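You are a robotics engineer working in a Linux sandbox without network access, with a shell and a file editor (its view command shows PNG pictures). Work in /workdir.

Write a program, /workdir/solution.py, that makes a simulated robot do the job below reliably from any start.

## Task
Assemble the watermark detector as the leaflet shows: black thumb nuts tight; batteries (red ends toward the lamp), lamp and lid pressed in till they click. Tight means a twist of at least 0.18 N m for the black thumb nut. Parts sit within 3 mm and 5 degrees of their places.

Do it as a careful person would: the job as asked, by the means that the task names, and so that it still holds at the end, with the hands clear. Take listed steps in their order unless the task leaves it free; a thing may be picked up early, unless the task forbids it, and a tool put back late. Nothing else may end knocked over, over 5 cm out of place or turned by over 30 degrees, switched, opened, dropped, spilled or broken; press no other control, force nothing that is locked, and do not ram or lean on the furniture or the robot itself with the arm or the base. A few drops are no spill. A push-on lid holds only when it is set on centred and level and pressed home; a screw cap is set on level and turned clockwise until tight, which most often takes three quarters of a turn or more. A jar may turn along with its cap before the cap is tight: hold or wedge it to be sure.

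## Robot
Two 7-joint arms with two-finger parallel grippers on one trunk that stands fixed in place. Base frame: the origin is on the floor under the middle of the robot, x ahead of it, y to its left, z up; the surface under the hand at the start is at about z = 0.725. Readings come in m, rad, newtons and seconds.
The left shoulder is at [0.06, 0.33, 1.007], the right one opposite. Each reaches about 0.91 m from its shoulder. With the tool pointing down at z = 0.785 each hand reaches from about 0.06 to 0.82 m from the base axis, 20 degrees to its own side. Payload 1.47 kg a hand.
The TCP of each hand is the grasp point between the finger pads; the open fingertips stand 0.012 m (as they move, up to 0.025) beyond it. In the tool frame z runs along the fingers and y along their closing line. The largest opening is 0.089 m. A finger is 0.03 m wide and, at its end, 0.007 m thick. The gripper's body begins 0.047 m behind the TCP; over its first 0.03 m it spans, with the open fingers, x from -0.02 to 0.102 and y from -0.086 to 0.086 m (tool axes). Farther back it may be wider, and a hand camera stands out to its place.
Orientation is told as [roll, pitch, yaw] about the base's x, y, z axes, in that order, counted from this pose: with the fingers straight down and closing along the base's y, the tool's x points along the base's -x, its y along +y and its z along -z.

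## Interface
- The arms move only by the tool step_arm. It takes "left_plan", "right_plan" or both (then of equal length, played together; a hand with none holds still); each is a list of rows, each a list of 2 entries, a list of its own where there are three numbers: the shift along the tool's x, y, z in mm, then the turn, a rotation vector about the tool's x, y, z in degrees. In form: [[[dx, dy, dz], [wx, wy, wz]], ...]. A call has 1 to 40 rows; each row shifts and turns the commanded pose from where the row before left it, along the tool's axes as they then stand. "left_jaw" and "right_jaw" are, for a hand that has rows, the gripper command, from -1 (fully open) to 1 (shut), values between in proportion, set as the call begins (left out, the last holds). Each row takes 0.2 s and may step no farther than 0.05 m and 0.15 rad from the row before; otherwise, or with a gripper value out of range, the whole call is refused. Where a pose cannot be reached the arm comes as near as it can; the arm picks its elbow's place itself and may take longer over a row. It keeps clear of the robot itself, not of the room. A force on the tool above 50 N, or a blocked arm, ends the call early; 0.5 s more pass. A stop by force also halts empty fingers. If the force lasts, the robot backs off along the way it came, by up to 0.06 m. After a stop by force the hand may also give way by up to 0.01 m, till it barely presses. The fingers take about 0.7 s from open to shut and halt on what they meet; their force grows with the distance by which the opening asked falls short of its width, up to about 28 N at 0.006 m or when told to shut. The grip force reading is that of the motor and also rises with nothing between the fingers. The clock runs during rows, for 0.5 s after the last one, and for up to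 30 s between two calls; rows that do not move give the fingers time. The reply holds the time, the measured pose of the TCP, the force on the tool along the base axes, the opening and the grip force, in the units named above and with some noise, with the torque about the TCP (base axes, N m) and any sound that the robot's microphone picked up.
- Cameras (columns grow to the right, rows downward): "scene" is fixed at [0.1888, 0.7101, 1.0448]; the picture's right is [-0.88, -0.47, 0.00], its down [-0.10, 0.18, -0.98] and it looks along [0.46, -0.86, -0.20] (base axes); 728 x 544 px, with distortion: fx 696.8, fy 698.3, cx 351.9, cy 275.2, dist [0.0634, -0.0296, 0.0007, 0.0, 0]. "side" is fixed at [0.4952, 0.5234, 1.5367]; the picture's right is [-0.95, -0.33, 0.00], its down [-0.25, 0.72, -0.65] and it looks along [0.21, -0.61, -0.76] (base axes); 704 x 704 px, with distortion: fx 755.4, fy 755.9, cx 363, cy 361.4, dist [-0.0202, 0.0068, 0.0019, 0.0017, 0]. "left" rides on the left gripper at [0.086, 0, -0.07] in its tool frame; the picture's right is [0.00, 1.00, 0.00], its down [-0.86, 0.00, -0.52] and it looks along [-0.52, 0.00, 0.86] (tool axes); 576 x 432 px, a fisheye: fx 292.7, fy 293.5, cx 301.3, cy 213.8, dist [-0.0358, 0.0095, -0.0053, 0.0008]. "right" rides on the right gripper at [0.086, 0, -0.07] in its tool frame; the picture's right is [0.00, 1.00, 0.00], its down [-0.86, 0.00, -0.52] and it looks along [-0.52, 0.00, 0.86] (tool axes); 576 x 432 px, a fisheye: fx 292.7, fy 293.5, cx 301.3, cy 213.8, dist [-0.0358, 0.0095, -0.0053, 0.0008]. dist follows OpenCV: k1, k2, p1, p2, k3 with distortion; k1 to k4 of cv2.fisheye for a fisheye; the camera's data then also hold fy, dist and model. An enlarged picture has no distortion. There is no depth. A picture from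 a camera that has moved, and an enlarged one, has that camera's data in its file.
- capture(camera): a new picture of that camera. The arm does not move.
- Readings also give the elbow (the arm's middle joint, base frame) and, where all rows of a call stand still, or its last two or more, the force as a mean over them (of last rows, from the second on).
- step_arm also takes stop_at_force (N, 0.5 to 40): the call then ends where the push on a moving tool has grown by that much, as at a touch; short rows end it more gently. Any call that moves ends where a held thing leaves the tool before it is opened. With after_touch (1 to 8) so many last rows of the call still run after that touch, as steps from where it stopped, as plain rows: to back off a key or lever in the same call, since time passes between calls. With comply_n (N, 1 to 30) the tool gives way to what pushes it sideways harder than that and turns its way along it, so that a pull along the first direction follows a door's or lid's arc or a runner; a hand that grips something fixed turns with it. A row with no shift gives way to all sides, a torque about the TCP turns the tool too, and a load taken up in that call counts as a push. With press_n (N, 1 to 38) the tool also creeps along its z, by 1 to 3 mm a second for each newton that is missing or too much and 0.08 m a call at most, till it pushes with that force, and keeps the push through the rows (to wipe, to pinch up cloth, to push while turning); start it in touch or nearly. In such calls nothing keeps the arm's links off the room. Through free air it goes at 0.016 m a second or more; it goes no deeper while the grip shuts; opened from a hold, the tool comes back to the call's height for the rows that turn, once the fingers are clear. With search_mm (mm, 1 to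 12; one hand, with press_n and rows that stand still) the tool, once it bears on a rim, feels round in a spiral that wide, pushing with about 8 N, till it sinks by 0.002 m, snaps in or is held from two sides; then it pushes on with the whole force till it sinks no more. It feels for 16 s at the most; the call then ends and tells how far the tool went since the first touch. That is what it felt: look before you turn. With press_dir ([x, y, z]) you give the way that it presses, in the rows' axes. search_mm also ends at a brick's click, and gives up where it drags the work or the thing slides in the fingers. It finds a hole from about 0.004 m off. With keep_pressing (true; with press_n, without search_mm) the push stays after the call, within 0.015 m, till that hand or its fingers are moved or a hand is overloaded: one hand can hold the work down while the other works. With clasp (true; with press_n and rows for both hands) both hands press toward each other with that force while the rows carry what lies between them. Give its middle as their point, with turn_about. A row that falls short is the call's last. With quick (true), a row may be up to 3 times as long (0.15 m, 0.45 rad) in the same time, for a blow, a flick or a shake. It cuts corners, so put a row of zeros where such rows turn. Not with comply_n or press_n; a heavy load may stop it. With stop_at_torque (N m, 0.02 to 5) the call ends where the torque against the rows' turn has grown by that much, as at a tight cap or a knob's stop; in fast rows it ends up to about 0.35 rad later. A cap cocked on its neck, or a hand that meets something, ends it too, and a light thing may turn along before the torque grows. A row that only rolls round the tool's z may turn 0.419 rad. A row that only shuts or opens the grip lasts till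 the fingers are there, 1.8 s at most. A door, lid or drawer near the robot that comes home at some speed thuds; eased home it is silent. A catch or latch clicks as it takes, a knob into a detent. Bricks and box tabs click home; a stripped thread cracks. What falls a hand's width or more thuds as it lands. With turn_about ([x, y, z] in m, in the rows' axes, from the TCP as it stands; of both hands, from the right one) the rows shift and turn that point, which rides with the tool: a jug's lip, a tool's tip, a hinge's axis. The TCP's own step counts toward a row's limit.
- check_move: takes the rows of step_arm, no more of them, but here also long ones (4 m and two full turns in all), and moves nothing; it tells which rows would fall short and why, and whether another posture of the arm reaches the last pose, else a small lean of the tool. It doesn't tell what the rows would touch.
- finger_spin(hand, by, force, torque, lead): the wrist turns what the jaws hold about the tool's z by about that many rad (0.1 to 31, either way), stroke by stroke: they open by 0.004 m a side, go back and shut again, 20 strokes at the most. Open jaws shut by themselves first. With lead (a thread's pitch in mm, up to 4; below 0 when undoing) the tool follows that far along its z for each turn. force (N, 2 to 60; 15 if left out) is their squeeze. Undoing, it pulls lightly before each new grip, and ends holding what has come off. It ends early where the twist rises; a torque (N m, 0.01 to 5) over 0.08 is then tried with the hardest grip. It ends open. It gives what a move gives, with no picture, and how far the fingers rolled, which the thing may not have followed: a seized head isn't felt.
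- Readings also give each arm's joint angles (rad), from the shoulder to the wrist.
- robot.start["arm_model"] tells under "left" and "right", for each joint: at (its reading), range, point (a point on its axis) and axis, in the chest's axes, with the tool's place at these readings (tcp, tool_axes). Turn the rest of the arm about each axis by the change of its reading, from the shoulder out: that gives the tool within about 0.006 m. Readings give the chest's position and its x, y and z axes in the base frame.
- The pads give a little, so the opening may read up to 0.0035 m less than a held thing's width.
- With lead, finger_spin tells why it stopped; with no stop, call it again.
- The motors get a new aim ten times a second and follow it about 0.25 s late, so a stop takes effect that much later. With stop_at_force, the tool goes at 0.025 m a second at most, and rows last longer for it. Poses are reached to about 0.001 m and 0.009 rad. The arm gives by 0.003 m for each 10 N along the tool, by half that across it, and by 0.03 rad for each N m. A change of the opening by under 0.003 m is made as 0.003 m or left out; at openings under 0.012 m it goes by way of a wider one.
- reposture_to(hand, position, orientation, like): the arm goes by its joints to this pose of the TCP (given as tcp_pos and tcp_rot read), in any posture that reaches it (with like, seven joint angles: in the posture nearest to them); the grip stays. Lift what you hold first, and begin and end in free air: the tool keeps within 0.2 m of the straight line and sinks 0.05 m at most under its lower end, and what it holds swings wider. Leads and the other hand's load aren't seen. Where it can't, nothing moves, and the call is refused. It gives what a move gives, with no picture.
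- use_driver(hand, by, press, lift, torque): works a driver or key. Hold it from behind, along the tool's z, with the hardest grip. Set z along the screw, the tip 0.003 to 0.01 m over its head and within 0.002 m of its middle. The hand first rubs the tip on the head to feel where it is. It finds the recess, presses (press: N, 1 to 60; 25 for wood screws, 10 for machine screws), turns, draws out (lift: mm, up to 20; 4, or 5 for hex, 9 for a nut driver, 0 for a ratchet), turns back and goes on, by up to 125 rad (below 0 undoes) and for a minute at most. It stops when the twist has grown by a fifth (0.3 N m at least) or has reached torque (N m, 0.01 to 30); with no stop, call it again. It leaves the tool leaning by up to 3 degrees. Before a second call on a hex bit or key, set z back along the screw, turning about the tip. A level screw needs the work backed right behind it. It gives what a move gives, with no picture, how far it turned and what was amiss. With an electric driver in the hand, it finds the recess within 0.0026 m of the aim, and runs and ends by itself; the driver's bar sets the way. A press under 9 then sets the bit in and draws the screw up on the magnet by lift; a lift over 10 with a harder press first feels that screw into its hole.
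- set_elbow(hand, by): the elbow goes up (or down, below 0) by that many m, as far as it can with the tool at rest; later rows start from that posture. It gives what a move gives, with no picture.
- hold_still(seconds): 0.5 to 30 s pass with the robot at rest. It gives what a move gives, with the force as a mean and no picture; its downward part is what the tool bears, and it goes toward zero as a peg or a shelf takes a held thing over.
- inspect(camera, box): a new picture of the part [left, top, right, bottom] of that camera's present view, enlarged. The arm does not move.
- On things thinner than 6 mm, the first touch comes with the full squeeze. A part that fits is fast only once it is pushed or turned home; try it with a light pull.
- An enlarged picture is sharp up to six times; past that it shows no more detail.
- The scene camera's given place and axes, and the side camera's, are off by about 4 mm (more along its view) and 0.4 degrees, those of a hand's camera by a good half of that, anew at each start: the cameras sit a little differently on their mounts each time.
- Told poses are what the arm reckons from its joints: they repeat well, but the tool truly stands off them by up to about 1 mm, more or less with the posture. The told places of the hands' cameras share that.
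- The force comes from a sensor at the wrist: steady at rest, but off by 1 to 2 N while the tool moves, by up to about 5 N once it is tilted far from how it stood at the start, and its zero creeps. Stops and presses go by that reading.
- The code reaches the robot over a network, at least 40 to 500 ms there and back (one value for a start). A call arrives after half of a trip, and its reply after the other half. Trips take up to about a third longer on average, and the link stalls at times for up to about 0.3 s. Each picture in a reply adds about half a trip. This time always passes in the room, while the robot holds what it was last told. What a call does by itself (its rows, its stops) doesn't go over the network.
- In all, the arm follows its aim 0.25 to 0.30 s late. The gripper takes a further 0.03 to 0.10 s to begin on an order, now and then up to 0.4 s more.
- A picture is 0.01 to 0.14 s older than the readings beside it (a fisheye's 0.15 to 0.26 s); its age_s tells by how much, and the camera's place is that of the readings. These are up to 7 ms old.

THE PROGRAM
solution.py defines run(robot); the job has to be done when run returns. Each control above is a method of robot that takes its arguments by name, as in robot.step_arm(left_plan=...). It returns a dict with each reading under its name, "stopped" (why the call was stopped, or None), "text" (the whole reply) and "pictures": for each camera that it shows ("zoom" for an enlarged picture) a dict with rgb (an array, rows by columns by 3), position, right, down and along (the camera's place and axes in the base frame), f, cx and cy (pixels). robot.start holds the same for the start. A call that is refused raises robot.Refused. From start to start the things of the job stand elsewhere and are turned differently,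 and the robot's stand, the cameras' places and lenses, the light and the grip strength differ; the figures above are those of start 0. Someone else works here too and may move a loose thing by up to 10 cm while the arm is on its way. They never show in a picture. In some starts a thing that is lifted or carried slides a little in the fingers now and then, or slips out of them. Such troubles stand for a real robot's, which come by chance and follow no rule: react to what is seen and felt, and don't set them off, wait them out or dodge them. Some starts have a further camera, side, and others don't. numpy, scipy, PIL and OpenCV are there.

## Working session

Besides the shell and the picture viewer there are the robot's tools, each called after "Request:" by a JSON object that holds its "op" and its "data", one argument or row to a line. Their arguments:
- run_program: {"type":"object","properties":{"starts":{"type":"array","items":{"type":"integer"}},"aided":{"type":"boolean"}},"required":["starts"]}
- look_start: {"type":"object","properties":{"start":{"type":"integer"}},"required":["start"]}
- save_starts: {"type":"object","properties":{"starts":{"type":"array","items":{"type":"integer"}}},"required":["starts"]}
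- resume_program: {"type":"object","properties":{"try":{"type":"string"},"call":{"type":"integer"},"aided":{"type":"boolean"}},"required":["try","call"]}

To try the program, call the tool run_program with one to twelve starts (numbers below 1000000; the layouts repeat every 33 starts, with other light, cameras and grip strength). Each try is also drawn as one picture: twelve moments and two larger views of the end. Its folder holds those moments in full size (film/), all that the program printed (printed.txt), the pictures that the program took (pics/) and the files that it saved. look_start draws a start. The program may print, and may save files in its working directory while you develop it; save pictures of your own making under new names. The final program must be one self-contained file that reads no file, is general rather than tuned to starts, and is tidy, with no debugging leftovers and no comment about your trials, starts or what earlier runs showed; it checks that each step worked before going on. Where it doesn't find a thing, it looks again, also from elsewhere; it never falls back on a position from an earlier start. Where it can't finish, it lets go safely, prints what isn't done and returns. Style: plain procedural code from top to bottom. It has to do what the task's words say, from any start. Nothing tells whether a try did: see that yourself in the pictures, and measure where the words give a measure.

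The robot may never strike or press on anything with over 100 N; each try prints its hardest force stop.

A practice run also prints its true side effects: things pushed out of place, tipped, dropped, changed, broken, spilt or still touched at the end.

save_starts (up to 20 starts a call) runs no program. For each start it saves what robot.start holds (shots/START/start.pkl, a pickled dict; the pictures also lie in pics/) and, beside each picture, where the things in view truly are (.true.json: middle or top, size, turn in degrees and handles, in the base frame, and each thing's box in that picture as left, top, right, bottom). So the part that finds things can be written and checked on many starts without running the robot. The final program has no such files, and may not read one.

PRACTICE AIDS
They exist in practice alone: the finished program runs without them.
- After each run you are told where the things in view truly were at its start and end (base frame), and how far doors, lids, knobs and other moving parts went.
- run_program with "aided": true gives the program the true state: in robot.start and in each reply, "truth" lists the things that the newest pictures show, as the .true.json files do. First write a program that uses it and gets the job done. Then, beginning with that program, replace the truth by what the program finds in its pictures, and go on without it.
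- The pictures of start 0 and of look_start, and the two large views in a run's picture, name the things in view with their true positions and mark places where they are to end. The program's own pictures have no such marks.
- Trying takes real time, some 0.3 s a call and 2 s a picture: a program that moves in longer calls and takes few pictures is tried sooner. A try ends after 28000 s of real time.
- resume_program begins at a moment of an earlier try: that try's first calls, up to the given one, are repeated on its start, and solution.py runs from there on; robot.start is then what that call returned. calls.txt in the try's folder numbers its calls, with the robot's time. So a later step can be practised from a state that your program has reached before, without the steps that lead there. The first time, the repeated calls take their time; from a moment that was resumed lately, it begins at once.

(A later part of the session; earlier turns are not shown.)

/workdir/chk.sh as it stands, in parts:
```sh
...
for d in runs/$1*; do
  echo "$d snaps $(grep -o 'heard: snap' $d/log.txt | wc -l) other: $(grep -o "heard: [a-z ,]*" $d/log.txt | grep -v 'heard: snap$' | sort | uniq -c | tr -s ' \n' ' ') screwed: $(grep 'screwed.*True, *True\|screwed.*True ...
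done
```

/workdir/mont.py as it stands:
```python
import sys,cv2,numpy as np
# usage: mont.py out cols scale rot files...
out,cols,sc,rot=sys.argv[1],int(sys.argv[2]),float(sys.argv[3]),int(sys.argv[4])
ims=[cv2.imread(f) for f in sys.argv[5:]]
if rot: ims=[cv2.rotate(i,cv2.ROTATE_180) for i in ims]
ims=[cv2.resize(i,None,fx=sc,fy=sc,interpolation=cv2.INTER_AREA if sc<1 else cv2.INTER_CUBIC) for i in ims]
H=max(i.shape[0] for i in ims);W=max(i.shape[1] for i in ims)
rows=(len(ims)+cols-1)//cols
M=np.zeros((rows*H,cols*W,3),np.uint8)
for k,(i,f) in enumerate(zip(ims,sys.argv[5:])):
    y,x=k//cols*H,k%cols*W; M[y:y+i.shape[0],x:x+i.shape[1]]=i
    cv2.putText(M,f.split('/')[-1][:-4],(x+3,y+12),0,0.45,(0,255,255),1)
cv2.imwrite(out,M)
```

Request:
{"op": "run_program", "data": {
  "starts": [0,1,2,3,4,5,6,7,8,9,10,11]
}}

```text
start 0: the program ran to its end; ended at 1088 s after 525 calls; force stops 0; side effects: none; picture: runs/045_start0/film.png
truly, at the start (base frame, m): detector base middle [0.709, -0.027, 0.758], turned 61.0 degrees; stamp plate middle [0.616, -0.217, 0.729], turned -77.0 degrees; clear acrylic block middle [0.681, -0.345, 0.735], turned -122.0 degrees; blue clamp frame middle [0.719, -0.244, 0.74], turned -86.0 degrees; green filter slide middle [0.753, 0.147, 0.756], turned -100.0 degrees; black thumb nut middle [0.537, -0.147, 0.731], turned -176.0 degrees; black thumb nut middle [0.508, 0.021, 0.731], turned -127.0 degrees; orange lamp plug middle [0.591, 0.143, 0.741], turned -43.0 degrees; battery middle [0.72, 0.258, 0.736], turned -118.0 degrees; battery middle [0.767, 0.234, 0.736], turned -118.0 degrees; grey battery lid middle [0.511, 0.117, 0.734], turned 26.0 degrees; battery rest middle [0.743, 0.247, 0.729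], turned -118.0 degrees; filter holder middle [0.753, 0.147, 0.735], turned -10.0 degrees; frame rest middle [0.719, -0.244, 0.731], turned -86.0 degrees
truly, at the end (base frame, m): detector base middle [0.591, -0.029, 0.758], turned 61.0 degrees; stamp plate middle [0.621, 0.026, 0.751], turned 61.0 degrees; clear acrylic block middle [0.621, 0.026, 0.765], turned 61.0 degrees; blue clamp frame middle [0.621, 0.026, 0.778], turned 61.0 degrees; green filter slide middle [0.602, -0.009, 0.768], turned 61.0 degrees; black thumb nut middle [0.653, 0.008, 0.793], turned -84.0 degrees; black thumb nut middle [0.492, -0.032, 0.738], turned 87.0 degrees; orange lamp plug middle [0.591, -0.029, 0.763], turned 61.0 degrees; battery middle [0.569, -0.088, 0.754], turned 61.0 degrees; battery middle [0.553, -0.078, 0.754], turned 61.0 degrees; grey battery lid middle [0.561, -0.083, 0.756], turned 61.0 degrees; orange index tab middle [0.57, -0.455, 0.738], turned -99.0 degrees; green index tab middle [0.57, -0.52, 0.738], turned -88.0 degrees; purple index tab middle [0.645, -0.455, 0.738], turned -81.0 degrees; red index tab middle [0.645, -0.52, 0.738], turned -83.0 degrees; comb rail middle [0.64, -0.593, 0.759], turned 0.0 degrees

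start 1: the program ran to its end; ended at 952 s after 525 calls; force stops 0; side effects: none; picture: runs/045_start1/film.png
truly, at the start (base frame, m): detector base middle [0.687, -0.065, 0.758], turned -70.0 degrees; stamp plate middle [0.57, -0.269, 0.729], turned -87.0 degrees; clear acrylic block middle [0.581, -0.35, 0.735], turned -120.0 degrees; blue clamp frame middle [0.709, -0.32, 0.74], turned -116.0 degrees; green filter slide middle [0.762, 0.109, 0.756], turned -108.0 degrees; black thumb nut middle [0.912, -0.363, 0.731], turned -142.0 degrees; black thumb nut middle [0.77, -0.217, 0.731], turned -145.0 degrees; orange lamp plug middle [0.665, 0.118, 0.741], turned -77.0 degrees; battery middle [0.657, 0.235, 0.736], turned -96.0 degrees; battery middle [0.709, 0.23, 0.736], turned -96.0 degrees; grey battery lid middle [0.523, 0.052, 0.734], turned -156.0 degrees; orange index tab middle [0.57, -0.505, 0.738], turned -99.0 degrees; frame rest middle [0.709, -0.32, 0.731], turned -116.0 degrees; purple index tab middle [0.645, -0.505, 0.738], turned -81.0 degrees; green index tab middle [0.57, -0.57, 0.738], turned -88.0 degrees; battery rest middle [0.682, 0.233, 0.729], turned -96.0 degrees
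truly, at the end (base frame, m): detector base middle [0.664, -0.047, 0.758], turned -86.0 degrees; stamp plate middle [0.669, -0.109, 0.751], turned -86.0 degrees; clear acrylic block middle [0.669, -0.109, 0.765], turned -86.0 degrees; blue clamp frame middle [0.669, -0.109, 0.778], turned -86.0 degrees; green filter slide middle [0.666, -0.07, 0.768], turned -86.0 degrees; black thumb nut middle [0.912, -0.363, 0.731], turned -142.0 degrees; black thumb nut middle [0.632, -0.112, 0.793], turned 87.0 degrees; orange lamp plug middle [0.664, -0.047, 0.763], turned -86.0 degrees; battery middle [0.669, 0.015, 0.754], turned -86.0 degrees; battery middle [0.65, 0.014, 0.754], turned -86.0 degrees; grey battery lid middle [0.659, 0.014, 0.758], turned -86.0 degrees; orange index tab middle [0.57, -0.505, 0.738], turned -99.0 degrees; green index tab middle [0.57, -0.57, 0.738], turned -88.0 degrees; purple index tab middle [0.645, -0.505, 0.738], turned -81.0 degrees; red index tab middle [0.645, -0.57, 0.738], turned -83.0 degrees; comb rail middle [0.64, -0.643, 0.759], turned 0.0 degrees

start 2: the program ran to its end; ended at 1321 s after 574 calls; force stops 0; side effects: none; picture: runs/045_start2/film.png
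truly, at the start (base frame, m): detector base middle [0.685, 0.091, 0.758], turned -148.0 degrees; stamp plate middle [0.589, -0.06, 0.729], turned -114.0 degrees; clear acrylic block middle [0.505, -0.138, 0.735], turned -106.0 degrees; blue clamp frame middle [0.719, -0.178, 0.74], turned -93.0 degrees; green filter slide middle [0.797, 0.265, 0.756], turned -76.0 degrees; black thumb nut middle [0.582, -0.163, 0.731], turned -97.0 degrees; black thumb nut middle [0.676, -0.045, 0.731], turned 112.0 degrees; orange lamp plug middle [0.647, 0.219, 0.741], turned -85.0 degrees; battery middle [0.757, 0.338, 0.736], turned -93.0 degrees; battery middle [0.808, 0.335, 0.736], turned -93.0 degrees; grey battery lid middle [0.507, -0.003, 0.734], turned -118.0 degrees; battery rest middle [0.782, 0.337, 0.729], turned -93.0 degrees; filter holder middle [0.797, 0.265, 0.735], turned 14.0 degrees; orange index tab middle [0.57, -0.355, 0.738], turned -99.0 degrees; purple index tab middle [0.645, -0.355, 0.738], turned -81.0 degrees; green index tab middle [0.57, -0.42, 0.738], turned -88.0 degrees
truly, at the end (base frame, m): detector base middle [0.646, 0.091, 0.758], turned -134.0 degrees; stamp plate middle [0.603, 0.046, 0.751], turned -134.0 degrees; clear acrylic block middle [0.602, 0.046, 0.765], turned 45.0 degrees; blue clamp frame middle [0.603, 0.046, 0.778], turned -134.0 degrees; green filter slide middle [0.629, 0.074, 0.768], turned -134.0 degrees; black thumb nut middle [0.582, -0.163, 0.731], turned -97.0 degrees; black thumb nut middle [0.576, 0.072, 0.793], turned -91.0 degrees; orange lamp plug middle [0.645, 0.091, 0.763], turned -134.0 degrees; battery middle [0.682, 0.142, 0.754], turned -134.0 degrees; battery middle [0.695, 0.128, 0.754],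 turned -134.0 degrees; grey battery lid middle [0.688, 0.135, 0.758], turned -134.0 degrees; green index tab middle [0.57, -0.42, 0.738], turned -88.0 degrees; orange index tab middle [0.57, -0.355, 0.738], turned -99.0 degrees; comb rail middle [0.64, -0.493, 0.759], turned 0.0 degrees; comb rail middle [0.64, -0.537, 0.759], turned 0.0 degrees; red index tab middle [0.645, -0.42, 0.738], turned -83.0 degrees

start 3: the program ran to its end; ended at 1046 s after 498 calls; force stops 0; side effects: none; picture: runs/045_start3/film.png
truly, at the start (base frame, m): detector base middle [0.579, 0.066, 0.758], turned -151.0 degrees; stamp plate middle [0.526, -0.17, 0.729], turned -80.0 degrees; clear acrylic block middle [0.501, -0.288, 0.735], turned -63.0 degrees; blue clamp frame middle [0.634, -0.163, 0.74], turned -80.0 degrees; green filter slide middle [0.667, 0.214, 0.756], turned -92.0 degrees; black thumb nut middle [0.431, -0.022, 0.731], turned 10.0 degrees; black thumb nut middle [0.563, -0.336, 0.731], turned -175.0 degrees; orange lamp plug middle [0.561, 0.246, 0.741], turned -53.0 degrees; battery middle [0.621, 0.322, 0.736], turned -105.0 degrees; battery middle [0.672, 0.309, 0.736], turned -105.0 degrees; grey battery lid middle [0.406, 0.289, 0.734], turned 31.0 degrees; frame rest middle [0.634, -0.163, 0.731], turned -80.0 degrees; orange index tab middle [0.47, -0.405, 0.738], turned -99.0 degrees; filter holder middle [0.667, 0.214, 0.735], turned -2.0 degrees; battery rest middle [0.646, 0.316, 0.729], turned -105.0 degrees; purple index tab middle [0.545, -0.405, 0.738], turned -82.0 degrees
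truly, at the end (base frame, m): detector base middle [0.578, 0.066, 0.758], turned -151.0 degrees; stamp plate middle [0.524, 0.036, 0.751], turned -151.0 degrees; clear acrylic block middle [0.524, 0.036, 0.765], turned 29.0 degrees; blue clamp frame middle [0.524, 0.036, 0.778], turned 29.0 degrees; green filter slide middle [0.558, 0.055, 0.768], turned 29.0 degrees; black thumb nut middle [0.506, 0.068, 0.793], turned -109.0 degrees; black thumb nut middle [0.563, -0.336, 0.731], turned -175.0 degrees; orange lamp plug middle [0.578, 0.066, 0.763], turned -151.0 degrees; battery middle [0.628, 0.104, 0.754], turned -151.0 degrees; battery middle [0.637, 0.087, 0.754], turned -151.0 degrees; grey battery lid middle [0.633, 0.096, 0.758], turned -151.0 degrees; green index tab middle [0.47, -0.47, 0.738], turned -88.0 degrees; orange index tab middle [0.47, -0.405, 0.738], turned -99.0 degrees; comb rail middle [0.54, -0.543, 0.759], turned 0.0 degrees; red index tab middle [0.545, -0.47, 0.738], turned -83.0 degrees; purple index tab middle [0.545, -0.405, 0.738], turned -82.0 degrees

start 4: the program ran to its end; ended at 2969 s after 970 calls; force stops 0; side effects: lamp unit on the floor; picture: runs/045_start4/film.png
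truly, at the start (base frame, m): detector base middle [0.592, 0.015, 0.758], turned -75.0 degrees; stamp plate middle [0.509, -0.162, 0.729], turned -72.0 degrees; clear acrylic block middle [0.49, -0.242, 0.735], turned -74.0 degrees; blue clamp frame middle [0.65, -0.16, 0.74], turned -101.0 degrees; green filter slide middle [0.664, 0.214, 0.756], turned -87.0 degrees; black thumb nut middle [0.415, -0.009, 0.731], turned 179.0 degrees; black thumb nut middle [0.777, -0.231, 0.731], turned -75.0 degrees; orange lamp plug middle [0.443, 0.068, 0.741], turned -65.0 degrees; battery middle [0.621, 0.298, 0.736], turned -81.0 degrees; battery middle [0.672, 0.306, 0.736], turned -81.0 degrees; grey battery lid middle [0.411, 0.209, 0.734], turned 47.0 degrees; frame rest middle [0.65, -0.16, 0.731], turned -101.0 degrees; purple index tab middle [0.545, -0.405, 0.738], turned -81.0 degrees; battery rest middle [0.646, 0.302, 0.729], turned -81.0 degrees; orange index tab middle [0.47, -0.405, 0.738], turned -99.0 degrees; blue index tab middle [0.62, -0.405, 0.738], turned -98.0 degrees
truly, at the end (base frame, m): detector base middle [0.592, 0.015, 0.758], turned -75.0 degrees; stamp plate middle [0.607, -0.045, 0.751], turned -75.0 degrees; clear acrylic block middle [0.608, -0.045, 0.765], turned -75.0 degrees; blue clamp frame middle [0.608, -0.045, 0.778], turned -76.0 degrees; green filter slide middle [0.597, -0.008, 0.768], turned -76.0 degrees; black thumb nut middle [0.572, -0.055, 0.793], turned -166.0 degrees; black thumb nut middle [0.777, -0.231, 0.731], turned -75.0 degrees; orange lamp plug middle [-0.06, 0.977, 0.013], turned -98.0 degrees; battery middle [0.567, 0.072, 0.754], turned -75.0 degrees; battery middle [0.586, 0.077, 0.754], turned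 -76.0 degrees; grey battery lid middle [0.576, 0.074, 0.756], turned -75.0 degrees; green index tab middle [0.47, -0.47, 0.738], turned -88.0 degrees; orange index tab middle [0.47, -0.405, 0.738], turned -99.0 degrees; comb rail middle [0.54, -0.543, 0.759], turned 0.0 degrees; red index tab middle [0.545, -0.47, 0.738], turned -83.0 degrees; purple index tab middle [0.545, -0.405, 0.738], turned -81.0 degrees
GIVEN UP orange lamp plug

start 5: the program ran to its end; ended at 1177 s after 601 calls; force stops 0; side effects: none; picture: runs/045_start5/film.png
truly, at the start (base frame, m): detector base middle [0.475, 0.005, 0.758], turned -81.0 degrees; stamp plate middle [0.415, -0.196, 0.729], turned -87.0 degrees; clear acrylic block middle [0.542, -0.16, 0.735], turned -69.0 degrees; blue clamp frame middle [0.644, -0.098, 0.74], turned -109.0 degrees; green filter slide middle [0.645, 0.147, 0.756], turned -60.0 degrees; black thumb nut middle [0.678, -0.184, 0.731], turned 109.0 degrees; black thumb nut middle [0.57, -0.27, 0.731], turned 8.0 degrees; orange lamp plug middle [0.397, 0.185, 0.741], turned -95.0 degrees; battery middle [0.543, 0.323, 0.736], turned -86.0 degrees; battery middle [0.595, 0.327, 0.736], turned -86.0 degrees; grey battery lid middle [0.627, 0.022, 0.734], turned -21.0 degrees; battery rest middle [0.568, 0.325, 0.729], turned -86.0 degrees; filter holder middle [0.645, 0.147, 0.735], turned 30.0 degrees; orange index tab middle [0.42, -0.405, 0.738], turned -99.0 degrees; purple index tab middle [0.495, -0.405, 0.738], turned -81.0 degrees; blue index tab middle [0.57, -0.405, 0.738], turned -98.0 degrees
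truly, at the end (base frame, m): detector base middle [0.475, 0.005, 0.758], turned -81.0 degrees; stamp plate middle [0.485, -0.057, 0.751], turned -81.0 degrees; clear acrylic block middle [0.485, -0.057, 0.765], turned -81.0 degrees; blue clamp frame middle [0.486, -0.057, 0.778], turned -80.0 degrees; green filter slide middle [0.479, -0.018, 0.768], turned -81.0 degrees; black thumb nut middle [0.449, -0.063, 0.793], turned 140.0 degrees; black thumb nut middle [0.57, -0.27, 0.731], turned 8.0 degrees; orange lamp plug middle [0.475, 0.005, 0.763], turned -81.0 degrees; battery middle [0.456, 0.064, 0.754], turned -79.0 degrees; battery middle [0.475, 0.067, 0.754], turned -81.0 degrees; grey battery lid middle [0.465, 0.066, 0.756], turned -81.0 degrees; green index tab middle [0.42, -0.47, 0.738], turned -88.0 degrees; orange index tab middle [0.42, -0.405, 0.738], turned -99.0 degrees; comb rail middle [0.49, -0.543, 0.759], turned 0.0 degrees; red index tab middle [0.495, -0.47, 0.738], turned -83.0 degrees; purple index tab middle [0.495, -0.405, 0.738], turned -81.0 degrees

start 6: the program ran to its end; ended at 1402 s after 531 calls; force stops 0; side effects: clamp nut on the floor; picture: runs/045_start6/film.png
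truly, at the start (base frame, m): detector base middle [0.497, 0.102, 0.758], turned 69.0 degrees; stamp plate middle [0.545, -0.124, 0.729], turned -81.0 degrees; clear acrylic block middle [0.462, -0.186, 0.735], turned -69.0 degrees; blue clamp frame middle [0.668, -0.177, 0.74], turned -66.0 degrees; green filter slide middle [0.662, 0.039, 0.756], turned -127.0 degrees; black thumb nut middle [0.469, -0.049, 0.731], turned 104.0 degrees; black thumb nut middle [0.765, -0.071, 0.731], turned -176.0 degrees; orange lamp plug middle [0.683, 0.112, 0.741], turned -27.0 degrees; battery middle [0.715, 0.232, 0.736], turned -66.0 degrees; battery middle [0.763, 0.253, 0.736], turned -66.0 degrees; grey battery lid middle [0.527, 0.271, 0.734], turned -127.0 degrees; battery rest middle [0.738, 0.242, 0.729], turned -66.0 degrees; frame rest middle [0.668, -0.177, 0.731], turned -66.0 degrees; filter holder middle [0.662, 0.039, 0.735], turned -37.0 degrees; orange index tab middle [0.52, -0.455, 0.738], turned -99.0 degrees
truly, at the end (base frame, m): detector base middle [0.498, 0.102, 0.758], turned 69.0 degrees; stamp plate middle [0.52, 0.161, 0.751], turned 69.0 degrees; clear acrylic block middle [0.52, 0.161, 0.765], turned 69.0 degrees; blue clamp frame middle [0.52, 0.161, 0.778], turned 70.0 degrees; green filter slide middle [0.506, 0.125, 0.768], turned -111.0 degrees; black thumb nut middle [-1.309, 1.281, 0.013], turned 177.0 degrees; black thumb nut middle [0.554, 0.148, 0.793], turned -56.0 degrees; orange lamp plug middle [0.498, 0.103, 0.763], turned 70.0 degrees; battery middle [0.467, 0.048, 0.754], turned 70.0 degrees; battery middle [0.485, 0.041, 0.754], turned 69.0 degrees; grey battery lid middle [0.476, 0.045, 0.756], turned -111.0 degrees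; orange index tab middle [0.52, -0.455, 0.738], turned -99.0 degrees; green index tab middle [0.52, -0.52, 0.738], turned -88.0 degrees; purple index tab middle [0.595, -0.455, 0.738], turned -81.0 degrees; red index tab middle [0.595, -0.52, 0.738], turned -83.0 degrees; comb rail middle [0.59, -0.593, 0.759], turned 0.0 degrees

start 7: the program ran to its end; ended at 1105 s after 567 calls; force stops 0; side effects: none; picture: runs/045_start7/film.png
truly, at the start (base frame, m): detector base middle [0.554, 0.089, 0.758], turned -56.0 degrees; stamp plate middle [0.57, -0.08, 0.729], turned -93.0 degrees; clear acrylic block middle [0.574, -0.223, 0.735], turned -92.0 degrees; blue clamp frame middle [0.655, -0.157, 0.74], turned -82.0 degrees; green filter slide middle [0.744, 0.215, 0.756], turned -86.0 degrees; black thumb nut middle [0.69, -0.058, 0.731], turned 40.0 degrees; black thumb nut middle [0.682, -0.264, 0.731], turned -109.0 degrees; orange lamp plug middle [0.645, 0.237, 0.741], turned -78.0 degrees; battery middle [0.709, 0.327, 0.736], turned -88.0 degrees; battery middle [0.76, 0.329, 0.736], turned -88.0 degrees; grey battery lid middle [0.479, 0.312, 0.734], turned 16.0 degrees; frame rest middle [0.655, -0.157, 0.731], turned -82.0 degrees; orange index tab middle [0.52, -0.355, 0.738], turned -99.0 degrees; filter holder middle [0.744, 0.215, 0.735], turned 4.0 degrees; battery rest middle [0.734, 0.328, 0.729], turned -88.0 degrees; purple index tab middle [0.595, -0.355, 0.738], turned -82.0 degrees
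truly, at the end (base frame, m): detector base middle [0.554, 0.088, 0.758], turned -56.0 degrees; stamp plate middle [0.59, 0.037, 0.751], turned -56.0 degrees; clear acrylic block middle [0.59, 0.037, 0.765], turned -56.0 degrees; blue clamp frame middle [0.59, 0.037, 0.778], turned -56.0 degrees; green filter slide middle [0.568, 0.07, 0.768], turned -56.0 degrees; black thumb nut middle [0.559, 0.016, 0.793], turned 24.0 degrees; black thumb nut middle [0.682, -0.264, 0.731], turned -109.0 degrees; orange lamp plug middle [0.554, 0.088, 0.763], turned -56.0 degrees; battery middle [0.512, 0.134, 0.754], turned -56.0 degrees; battery middle [0.528, 0.145, 0.754], turned -56.0 degrees; grey battery lid middle [0.52, 0.139, 0.756], turned -56.0 degrees; green index tab middle [0.52, -0.42, 0.738], turned -88.0 degrees; orange index tab middle [0.52, -0.355, 0.738], turned -99.0 degrees; comb rail middle [0.59, -0.493, 0.759], turned 0.0 degrees; comb rail middle [0.59, -0.537, 0.759], turned 0.0 degrees; red index tab middle [0.595, -0.42, 0.738], turned -83.0 degrees

start 8: the program ran to its end; ended at 1244 s after 546 calls; force stops 0; side effects: none; picture: runs/045_start8/film.png
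truly, at the start (base frame, m): detector base middle [0.671, -0.03, 0.758], turned -3.0 degrees; stamp plate middle [0.649, -0.132, 0.729], turned -71.0 degrees; clear acrylic block middle [0.55, -0.134, 0.735], turned -111.0 degrees; blue clamp frame middle [0.755, -0.203, 0.74], turned -99.0 degrees; green filter slide middle [0.778, 0.071, 0.756], turned -107.0 degrees; black thumb nut middle [0.598, -0.251, 0.731], turned 180.0 degrees; black thumb nut middle [0.622, -0.322, 0.731], turned -121.0 degrees; orange lamp plug middle [0.656, 0.197, 0.741], turned -78.0 degrees; battery middle [0.681, 0.32, 0.736], turned -88.0 degrees; battery middle [0.733, 0.322, 0.736], turned -88.0 degrees; grey battery lid middle [0.598, 0.116, 0.734], turned -63.0 degrees; battery rest middle [0.706, 0.321, 0.729], turned -88.0 degrees
truly, at the end (base frame, m): detector base middle [0.615, -0.01, 0.758], turned -4.0 degrees; stamp plate middle [0.677, -0.014, 0.751], turned -4.0 degrees; clear acrylic block middle [0.677, -0.015, 0.765], turned -4.0 degrees; blue clamp frame middle [0.677, -0.014, 0.778], turned -3.0 degrees; green filter slide middle [0.638, -0.012, 0.768], turned -4.0 degrees; black thumb nut middle [0.675, -0.051, 0.793], turned -154.0 degrees; black thumb nut middle [0.625, -0.306, 0.731], turned -95.0 degrees; orange lamp plug middle [0.615, -0.01, 0.763], turned -4.0 degrees; battery middle [0.554, 0.003, 0.754], turned -3.0 degrees; battery middle [0.553, -0.016, 0.754], turned -4.0 degrees; grey battery lid middle [0.554, -0.007, 0.758], turned -4.0 degrees; green index tab middle [0.62, -0.47, 0.738], turned -88.0 degrees; orange index tab middle [0.62, -0.405, 0.738], turned -99.0 degrees; comb rail middle [0.69, -0.543, 0.759], turned 0.0 degrees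; red index tab middle [0.695, -0.47, 0.738], turned -83.0 degrees; purple index tab middle [0.695, -0.405, 0.738], turned -81.0 degrees

start 9: the program ran to its end; ended at 1326 s after 579 calls; force stops 0; side effects: none; picture: runs/045_start9/film.png
truly, at the start (base frame, m): detector base middle [0.699, -0.095, 0.758], turned 90.0 degrees; stamp plate middle [0.564, -0.258, 0.729], turned -69.0 degrees; clear acrylic block middle [0.491, -0.286, 0.735], turned -96.0 degrees; blue clamp frame middle [0.716, -0.283, 0.74], turned -98.0 degrees; green filter slide middle [0.744, 0.122, 0.756], turned -76.0 degrees; black thumb nut middle [0.52, -0.186, 0.731], turned -121.0 degrees; black thumb nut middle [0.576, -0.4, 0.731], turned -160.0 degrees; orange lamp plug middle [0.67, 0.091, 0.741], turned -81.0 degrees; battery middle [0.835, 0.165, 0.736], turned -58.0 degrees; battery middle [0.879, 0.192, 0.736], turned -58.0 degrees; grey battery lid middle [0.592, 0.193, 0.734], turned -5.0 degrees; filter holder middle [0.744, 0.122, 0.735], turned 14.0 degrees; frame rest middle [0.716, -0.283, 0.731], turned -98.0 degrees
truly, at the end (base frame, m): detector base middle [0.6, -0.058, 0.758], turned 105.0 degrees; stamp plate middle [0.584, 0.002, 0.751], turned -75.0 degrees; clear acrylic block middle [0.584, 0.002, 0.765], turned -75.0 degrees; blue clamp frame middle [0.584, 0.002, 0.778], turned -75.0 degrees; green filter slide middle [0.594, -0.036, 0.768], turned -75.0 degrees; black thumb nut middle [0.515, -0.208, 0.731], turned 81.0 degrees; black thumb nut middle [0.619, 0.012, 0.793], turned 67.0 degrees; orange lamp plug middle [0.6, -0.058, 0.763], turned 105.0 degrees; battery middle [0.626, -0.115, 0.754], turned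 105.0 degrees; battery middle [0.607, -0.12, 0.754], turned 106.0 degrees; grey battery lid middle [0.616, -0.118, 0.756], turned -75.0 degrees; orange index tab middle [0.57, -0.505, 0.738], turned -99.0 degrees; green index tab middle [0.57, -0.57, 0.738], turned -88.0 degrees; purple index tab middle [0.645, -0.505, 0.738], turned -81.0 degrees; red index tab middle [0.645, -0.57, 0.738], turned -83.0 degrees; comb rail middle [0.64, -0.643, 0.759], turned 0.0 degrees

start 10: the program ran to its end; ended at 1015 s after 489 calls; force stops 0; side effects: none; picture: runs/045_start10/film.png
truly, at the start (base frame, m): detector base middle [0.546, 0.094, 0.758], turned 104.0 degrees; stamp plate middle [0.499, -0.108, 0.729], turned -66.0 degrees; clear acrylic block middle [0.602, -0.236, 0.735], turned -134.0 degrees; blue clamp frame middle [0.67, -0.101, 0.74], turned -91.0 degrees; green filter slide middle [0.76, 0.24, 0.756], turned -85.0 degrees; black thumb nut middle [0.704, -0.19, 0.731], turned 55.0 degrees; black thumb nut middle [0.703, 0.02, 0.731], turned -74.0 degrees; orange lamp plug middle [0.693, 0.175, 0.741], turned -92.0 degrees; battery middle [0.647, 0.341, 0.736], turned -102.0 degrees; battery middle [0.697, 0.329, 0.736], turned -102.0 degrees; grey battery lid middle [0.536, 0.318, 0.734], turned -27.0 degrees; orange index tab middle [0.52, -0.355, 0.738], turned -99.0 degrees; frame rest middle [0.67, -0.101, 0.731], turned -91.0 degrees
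truly, at the end (base frame, m): detector base middle [0.546, 0.094, 0.758], turned 104.0 degrees; stamp plate middle [0.531, 0.154, 0.751], turned 104.0 degrees; clear acrylic block middle [0.531, 0.154, 0.765], turned 104.0 degrees; blue clamp frame middle [0.531, 0.154, 0.778], turned -76.0 degrees; green filter slide middle [0.541, 0.117, 0.768], turned -76.0 degrees; black thumb nut middle [0.704, -0.19, 0.731], turned 55.0 degrees; black thumb nut middle [0.567, 0.164, 0.793], turned 32.0 degrees; orange lamp plug middle [0.546, 0.094, 0.763], turned 104.0 degrees; battery middle [0.552, 0.032, 0.754], turned 104.0 degrees; battery middle [0.571, 0.037, 0.754], turned 104.0 degrees; grey battery lid middle [0.561, 0.034, 0.756], turned -76.0 degrees; green index tab middle [0.52, -0.42, 0.738], turned -88.0 degrees; orange index tab middle [0.52, -0.355, 0.738], turned -99.0 degrees; comb rail middle [0.59, -0.493, 0.759], turned 0.0 degrees; comb rail middle [0.59, -0.537, 0.759], turned 0.0 degrees; red index tab middle [0.595, -0.42, 0.738], turned -83.0 degrees

start 11: the program ran to its end; ended at 1043 s after 511 calls; force stops 0; side effects: none; picture: runs/045_start11/film.png
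truly, at the start (base frame, m): detector base middle [0.618, -0.06, 0.758], turned -180.0 degrees; stamp plate middle [0.605, -0.308, 0.729], turned -100.0 degrees; clear acrylic block middle [0.698, -0.358, 0.735], turned -82.0 degrees; blue clamp frame middle [0.699, -0.278, 0.74], turned -94.0 degrees; green filter slide middle [0.778, -0.004, 0.756], turned -104.0 degrees; black thumb nut middle [0.509, -0.174, 0.731], turned 120.0 degrees; black thumb nut middle [0.593, -0.21, 0.731], turned 125.0 degrees; orange lamp plug middle [0.75, 0.065, 0.741], turned -41.0 degrees; battery middle [0.69, 0.216, 0.736], turned -87.0 degrees; battery middle [0.742, 0.218, 0.736], turned -87.0 degrees; grey battery lid middle [0.526, 0.058, 0.734], turned 16.0 degrees; frame rest middle [0.699, -0.278, 0.731], turned -94.0 degrees; orange index tab middle [0.57, -0.505, 0.738], turned -99.0 degrees; purple index tab middle [0.645, -0.505, 0.738], turned -81.0 degrees; blue index tab middle [0.72, -0.505, 0.738], turned -98.0 degrees; green index tab middle [0.57, -0.57, 0.738], turned -88.0 degrees
truly, at the end (base frame, m): detector base middle [0.618, -0.04, 0.758], turned -120.0 degrees; stamp plate middle [0.587, -0.094, 0.751], turned 60.0 degrees; clear acrylic block middle [0.587, -0.094, 0.765], turned 60.0 degrees; blue clamp frame middle [0.587, -0.094, 0.778], turned -120.0 degrees; green filter slide middle [0.607, -0.061, 0.768], turned -120.0 degrees; black thumb nut middle [0.522, -0.147, 0.731], turned -168.0 degrees; black thumb nut middle [0.555, -0.076, 0.793], turned 1.0 degrees; orange lamp plug middle [0.618, -0.041, 0.763], turned -120.0 degrees; battery middle [0.657, 0.008, 0.754], turned -120.0 degrees; battery middle [0.641, 0.018, 0.754],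 turned -120.0 degrees; grey battery lid middle [0.649, 0.013, 0.758], turned -120.0 degrees; orange index tab middle [0.57, -0.505, 0.738], turned -99.0 degrees; green index tab middle [0.57, -0.57, 0.738], turned -88.0 degrees; purple index tab middle [0.645, -0.505, 0.738], turned -81.0 degrees; red index tab middle [0.645, -0.57, 0.738], turned -83.0 degrees; comb rail middle [0.64, -0.643, 0.759], turned 0.0 degrees
```

```bash
cd /workdir && f() { sed 's/array//g; s/np.float64//g; s/  */ /g' runs/$1/log.txt | grep -v "calibrated\|wide\|CHECKPOINT" | grep -B3 -A$3 -m1 "$2" | cut -c1-170; }; f 045_start4 "DROP orange" 9; echo; f 045_start6 "DROP black" 7; for d in runs/045*; do echo "$d $(grep PRINT $d/log.txt | grep -v DROP | sed 's/.*Trouble: //; s/ (.*//' | sort | uniq -c | tr -s ' \n' ' ' | cut -c1-330) shoves $(grep -c SHOVE $d/log.txt)"; done
```

```text
[593 #269] sight v070_sight orange lamp plug [0.88 0.63 0.88] at [442.15 69.97 740.88] -65 base None
[601 #274] closed tcp [442.2 69.9 768.2] F [0.5, 0.7, 0.8] T [-0.12, 0.08, 0.02] gap 0.03 gf 27.4 j7 0.52
[606 #277] play left 2 {} tcp [485.1 54.5 874.7] F [0.3, 0.5, 0.7] T [-0.08, 0.04, 0.01] gap 0.044 gf 0.1 j7 0.59 ['heard: thud, thud, thud']
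[608 #278] PRINT Trouble: DROP orange lamp plug 4/15
[612 #281] STEP 5 orange lamp plug
[625 #287] fathom ['v072_fathom', 'v073_fathom'] orange lamp plug [591.81 16.63] score 0.1601 (([594.72, 12.23, 741. ]), 'up', ([-0., -0., 1.]), 'heading', 104)
[650 #293] fathom ['v075_fathom', 'v076_fathom'] orange lamp plug [591.81 16.63] score 0.1206 (([593.8 , 11.89, 752.07]), 'up', ([0.86, 0.26, 0.43]), 'heading', 85)
[675 #299] fathom ['v078_fathom', 'v079_fathom'] orange lamp plug [675. 222.5] score 0.3369 (([673.62, 224.99, 752.3 ]), 'up', ([ 0.06, -0.4 , -0.91]), 'heading', -87)
[714 #308] fathom ['v082_fathom', 'v083_fathom'] orange lamp plug [ 477.5 -405. ] score 0.2324 (([ 464.33, -403.72, 740. ]), 'up', ([0., 1., 0.]), 'heading', 170)
[741 #314] fathom ['v085_fathom', 'v086_fathom'] orange lamp plug [ 470. -392.5] score 0.2684 (([ 464.7 , -404.42, 740. ]), 'up', ([ 0., -1., -0.]), 'heading', 171)
[779 #324] fathom ['v089_fathom', 'v090_fathom'] orange lamp plug [337.5 -97.5] score 0.1442 (([299.82, -73.09, 756.02]), 'up', ([-0.69, 0.39, -0.61]), 'heading', 66)
[807 #331] fathom ['v092_fathom', 'v093_fathom'] orange lamp plug [752.5 -7.5] score 0.0537 (([765.24, -0.48, 740. ]), 'up', ([0., 1., 0.]), 'heading', -92)
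[852 #344] PRINT Trouble: found no orange lamp plug

[444 #172] sight v043_sight black thumb nut [0.94 0.94] at [469.69 -48.58 731.49] -0 base None
[452 #176] closed tcp [469.9 -48.4 753.2] F [-0.5, -0.1, -0.3] T [0.02, -0.06, 0.01] gap 0.0264 gf 26.7 j7 1.12
[459 #179] play left 2 {} tcp [482.8 -19. 874.9] F [-0.4, 0.0, -0.1] T [0.01, -0.05, 0.01] gap 0.0392 gf 0.1 j7 0.78 ['heard: thud, thud']
[460 #180] PRINT Trouble: DROP black thumb nut 6/28
[466 #183] STEP 3 black thumb nut
[487 #190] fathom ['v045_fathom', 'v046_fathom'] black thumb nut [762.5 -69. ] score 0.9479 (([765.31, -70.98, 731.5 ]), 'up', ([0., 0., 1.]), 'heading', -3)
[487 #190] FOUND black thumb nut [765.31 -70.98 731.5 ] -3
[487 #190] way ('right', (4.03), 'w', 26, 'grip', ([ -2.19, -0.59, 24.39, -175.05, -23.05, -23.05]), 'part', ([765.31, -70.98, 731.5 ]), 'goal', (([585., -25.]), 80))
[500 #192] sight v047_sight black thumb nut [0.93 0.93 0.93 0.49] at [765.11 -70.86 731.43] -3 base None
[510 #197] PRINT Trouble: the fingers did not close on the black thumb nut
[518 #200] STEP 3 black thumb nut
runs/045_start0  1 the fingers did not close on the green filter slide 1 the green filter slide is not where it was  shoves 0
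runs/045_start1  shoves 0
runs/045_start10  shoves 0
runs/045_start11  shoves 0
runs/045_start2  shoves 0
runs/045_start3  shoves 0
runs/045_start4  1 [2641 #825] PRINT GIVEN UP orange lamp plug 8 found no orange lamp plug 1 the left hand was stopped on its way  shoves 0
runs/045_start5  1 the clear acrylic block does not go into its seat  shoves 0
runs/045_start6  1 the black thumb nut is not where it was 1 the fingers did not close on the black thumb nut  shoves 0
runs/045_start7  shoves 0
runs/045_start8  1 the right hand was stopped on its way  shoves 0
runs/045_start9  1 the black thumb nut can't be gripped as it seems to lie 5 the black thumb nut lies otherwise than it seemed  shoves 1
```

```bash
cd /workdir && f() { sed 's/array//g; s/np.float64//g; s/  */ /g' runs/$1/log.txt | grep -v "calibrated\|wide\|CHECKPOINT\|STEP" | grep -A$3 -m1 "$2" | cut -c1-200; }; f 045_start9 "DROP black" 27; d=runs/045_start9; python3 mont.py /tmp/m.png 4 0.55 0 $(grep -A30 "DROP black" $d/log.txt | grep -o "v[0-9]*_\(sight\|fathom\)" | head -8 | sed "s|^|$d/|; s|$|.jpg|")
```

```text
[386 #203] PRINT Trouble: DROP black thumb nut 9/22
[403 #212] fathom ['v064_fathom', 'v065_fathom'] black thumb nut [ 524.8 -131.8] score 1.0 (([ 521.66, -133.15, 731.5 ]), 'up', ([ 0., 0., -1.]), 'heading', 0)
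[403 #212] FOUND black thumb nut [ 521.66 -133.15 731.5 ] 0
[403 #212] way ('right', (45.41), 'w', 26, 'grip', ([ -0. , 13.76, -21.92, 46.73, 46.73, -80.93]), 'part', ([ 521.66, -133.15, 731.5 ]), 'goal', (([ 505., -195.]), 0))
[420 #215] sight v066_sight black thumb nut [1. 1. 1. 0.83] at [ 521.58 -132.65 731.53] -0 base None
[427 #219] closed tcp [ 521.8 -146.3 753.1] F [1.1, -0.1, 0.2] T [0.0, 0.09, 0.12] gap 0.026 gf 28.5 j7 -2.65
[439 #222] play right 12 {'stop_at_force': 4} tcp [ 505.3 -173.5 754.3] F [0.1, 0.0, 0.1] T [-0.01, 0.05, -0.04] gap 0.026 gf 27.9 j7 -0.68 ['stopped in row 10 (right hand): the force on the tool chan
[439 #222] lowered True (0.035, 4, 0.003) tcp [ 505.3 -173.5 754.3] F [0.1, 0.0, 0.1] T [-0.01, 0.05, -0.04] gap 0.026 gf 27.9 j7 -0.68 
[442 #224] way ('right', (8.94), 'w', 26, 'grip', ([ 0. , 16.76, 21.92, 90.74, -90.74, 52.39]), 'part', ([ 505.34, -195.02, 738. ]), 'goal', (([485., -45.]), 180))
[453 #227] sight FAILED v067_sight black thumb nut [0.08 0.37 0.36 0.23 0.38 0.4 0.32 0.37 0.29 0.29 0.21 0.05 0.2 0.33] at [ 507.97 -189.58 737.42] -126 base None
[453 #227] PRINT Trouble: the black thumb nut lies otherwise than it seemed
[459 #230] way ('right', (8.94), 'w', 26, 'grip', ([ 0. , 16.76, 21.92, 90.74, -90.74, 52.39]), 'part', ([ 507.75, -190.7 , 738. ]), 'goal', (([485., -45.]), 180))
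[472 #233] sight FAILED v068_sight black thumb nut [0.05 0.24 0.15 0.19 0.24 0.19 0.34 0.34 0.43 0.32 0.34 0.08 0.07 0.37] at [ 500.08 -172.28 736.79] -118 base None
[472 #233] PRINT Trouble: the black thumb nut lies otherwise than it seemed
[478 #236] way ('right', (9.02), 'w', 26, 'grip', ([ 0. , 16.76, 21.92, 90.74, -90.74, 52.39]), 'part', ([ 499.03, -171.72, 737.99]), 'goal', (([485., -45.]), 180))
[482 #238] sight FAILED v069_sight black thumb nut [0.28 0.27 0.3 0.27 0.3 0.27 0.39 0.31 0.32 0.35 0.32 0.33 0.31 0.31] at [ 498.33 -170.87 736.31] 35 base None
[482 #238] PRINT Trouble: the black thumb nut lies otherwise than it seemed
[488 #241] way ('right', (8.94), 'w', 26, 'grip', ([ 0. , 16.76, 21.92, 90.74, -90.74, 52.39]), 'part', ([ 495.31, -170.09, 737.97]), 'goal', (([485., -45.]), 180))
[500 #244] sight FAILED v070_sight black thumb nut [0.04 0.33 0.31 0.3 0.33 0.27 0.23 0.28 0.25 0.37 0.27 0.06 0.07 0.34] at [ 513.19 -183.59 737.9 ] -100 base None
[500 #244] PRINT Trouble: the black thumb nut lies otherwise than it seemed
[506 #247] way ('right', (9.05), 'w', 26, 'grip', ([ 0. , 16.76, 21.92, 90.74, -90.74, 52.39]), 'part', ([ 513.3 , -183.63, 737.96]), 'goal', (([485., -45.]), 180))
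[519 #250] sight FAILED v071_sight black thumb nut [0.06 0.44 0.34 0.43 0.18 0.28 0.37 0.36 0.37 0.37 0.37 0.07 0.05 0.35] at [ 496.52 -173.77 737.51] 55 base None
[519 #250] PRINT Trouble: the black thumb nut lies otherwise than it seemed
[525 #253] way ('right', (8.94), 'w', 26, 'grip', ([ 0. , 16.76, 21.92, 90.74, -90.74, 52.39]), 'part', ([ 495.27, -173.67, 737.97]), 'goal', (([485., -45.]), 180))
[525 #253] PRINT Trouble: the black thumb nut can't be gripped as it seems to lie
[546 #262] fathom ['v073_fathom', 'v074_fathom'] black thumb nut [ 505. -173.67] score 0.9839 (([ 504.64, -175. , 731.5 ]), 'up', ([-0., 0., 1.]), 'heading', 0)
[546 #262] FOUND black thumb nut [ 504.64 -175. 731.5 ] 0
[546 #262] way ('right', (0.0), 'w', 26, 'grip', ([ 0. , 0. , 21.35, 178.47, 23.5 , 0. ]), 'part', ([ 504.64, -175. , 731.5 ]), 'goal', None)
```

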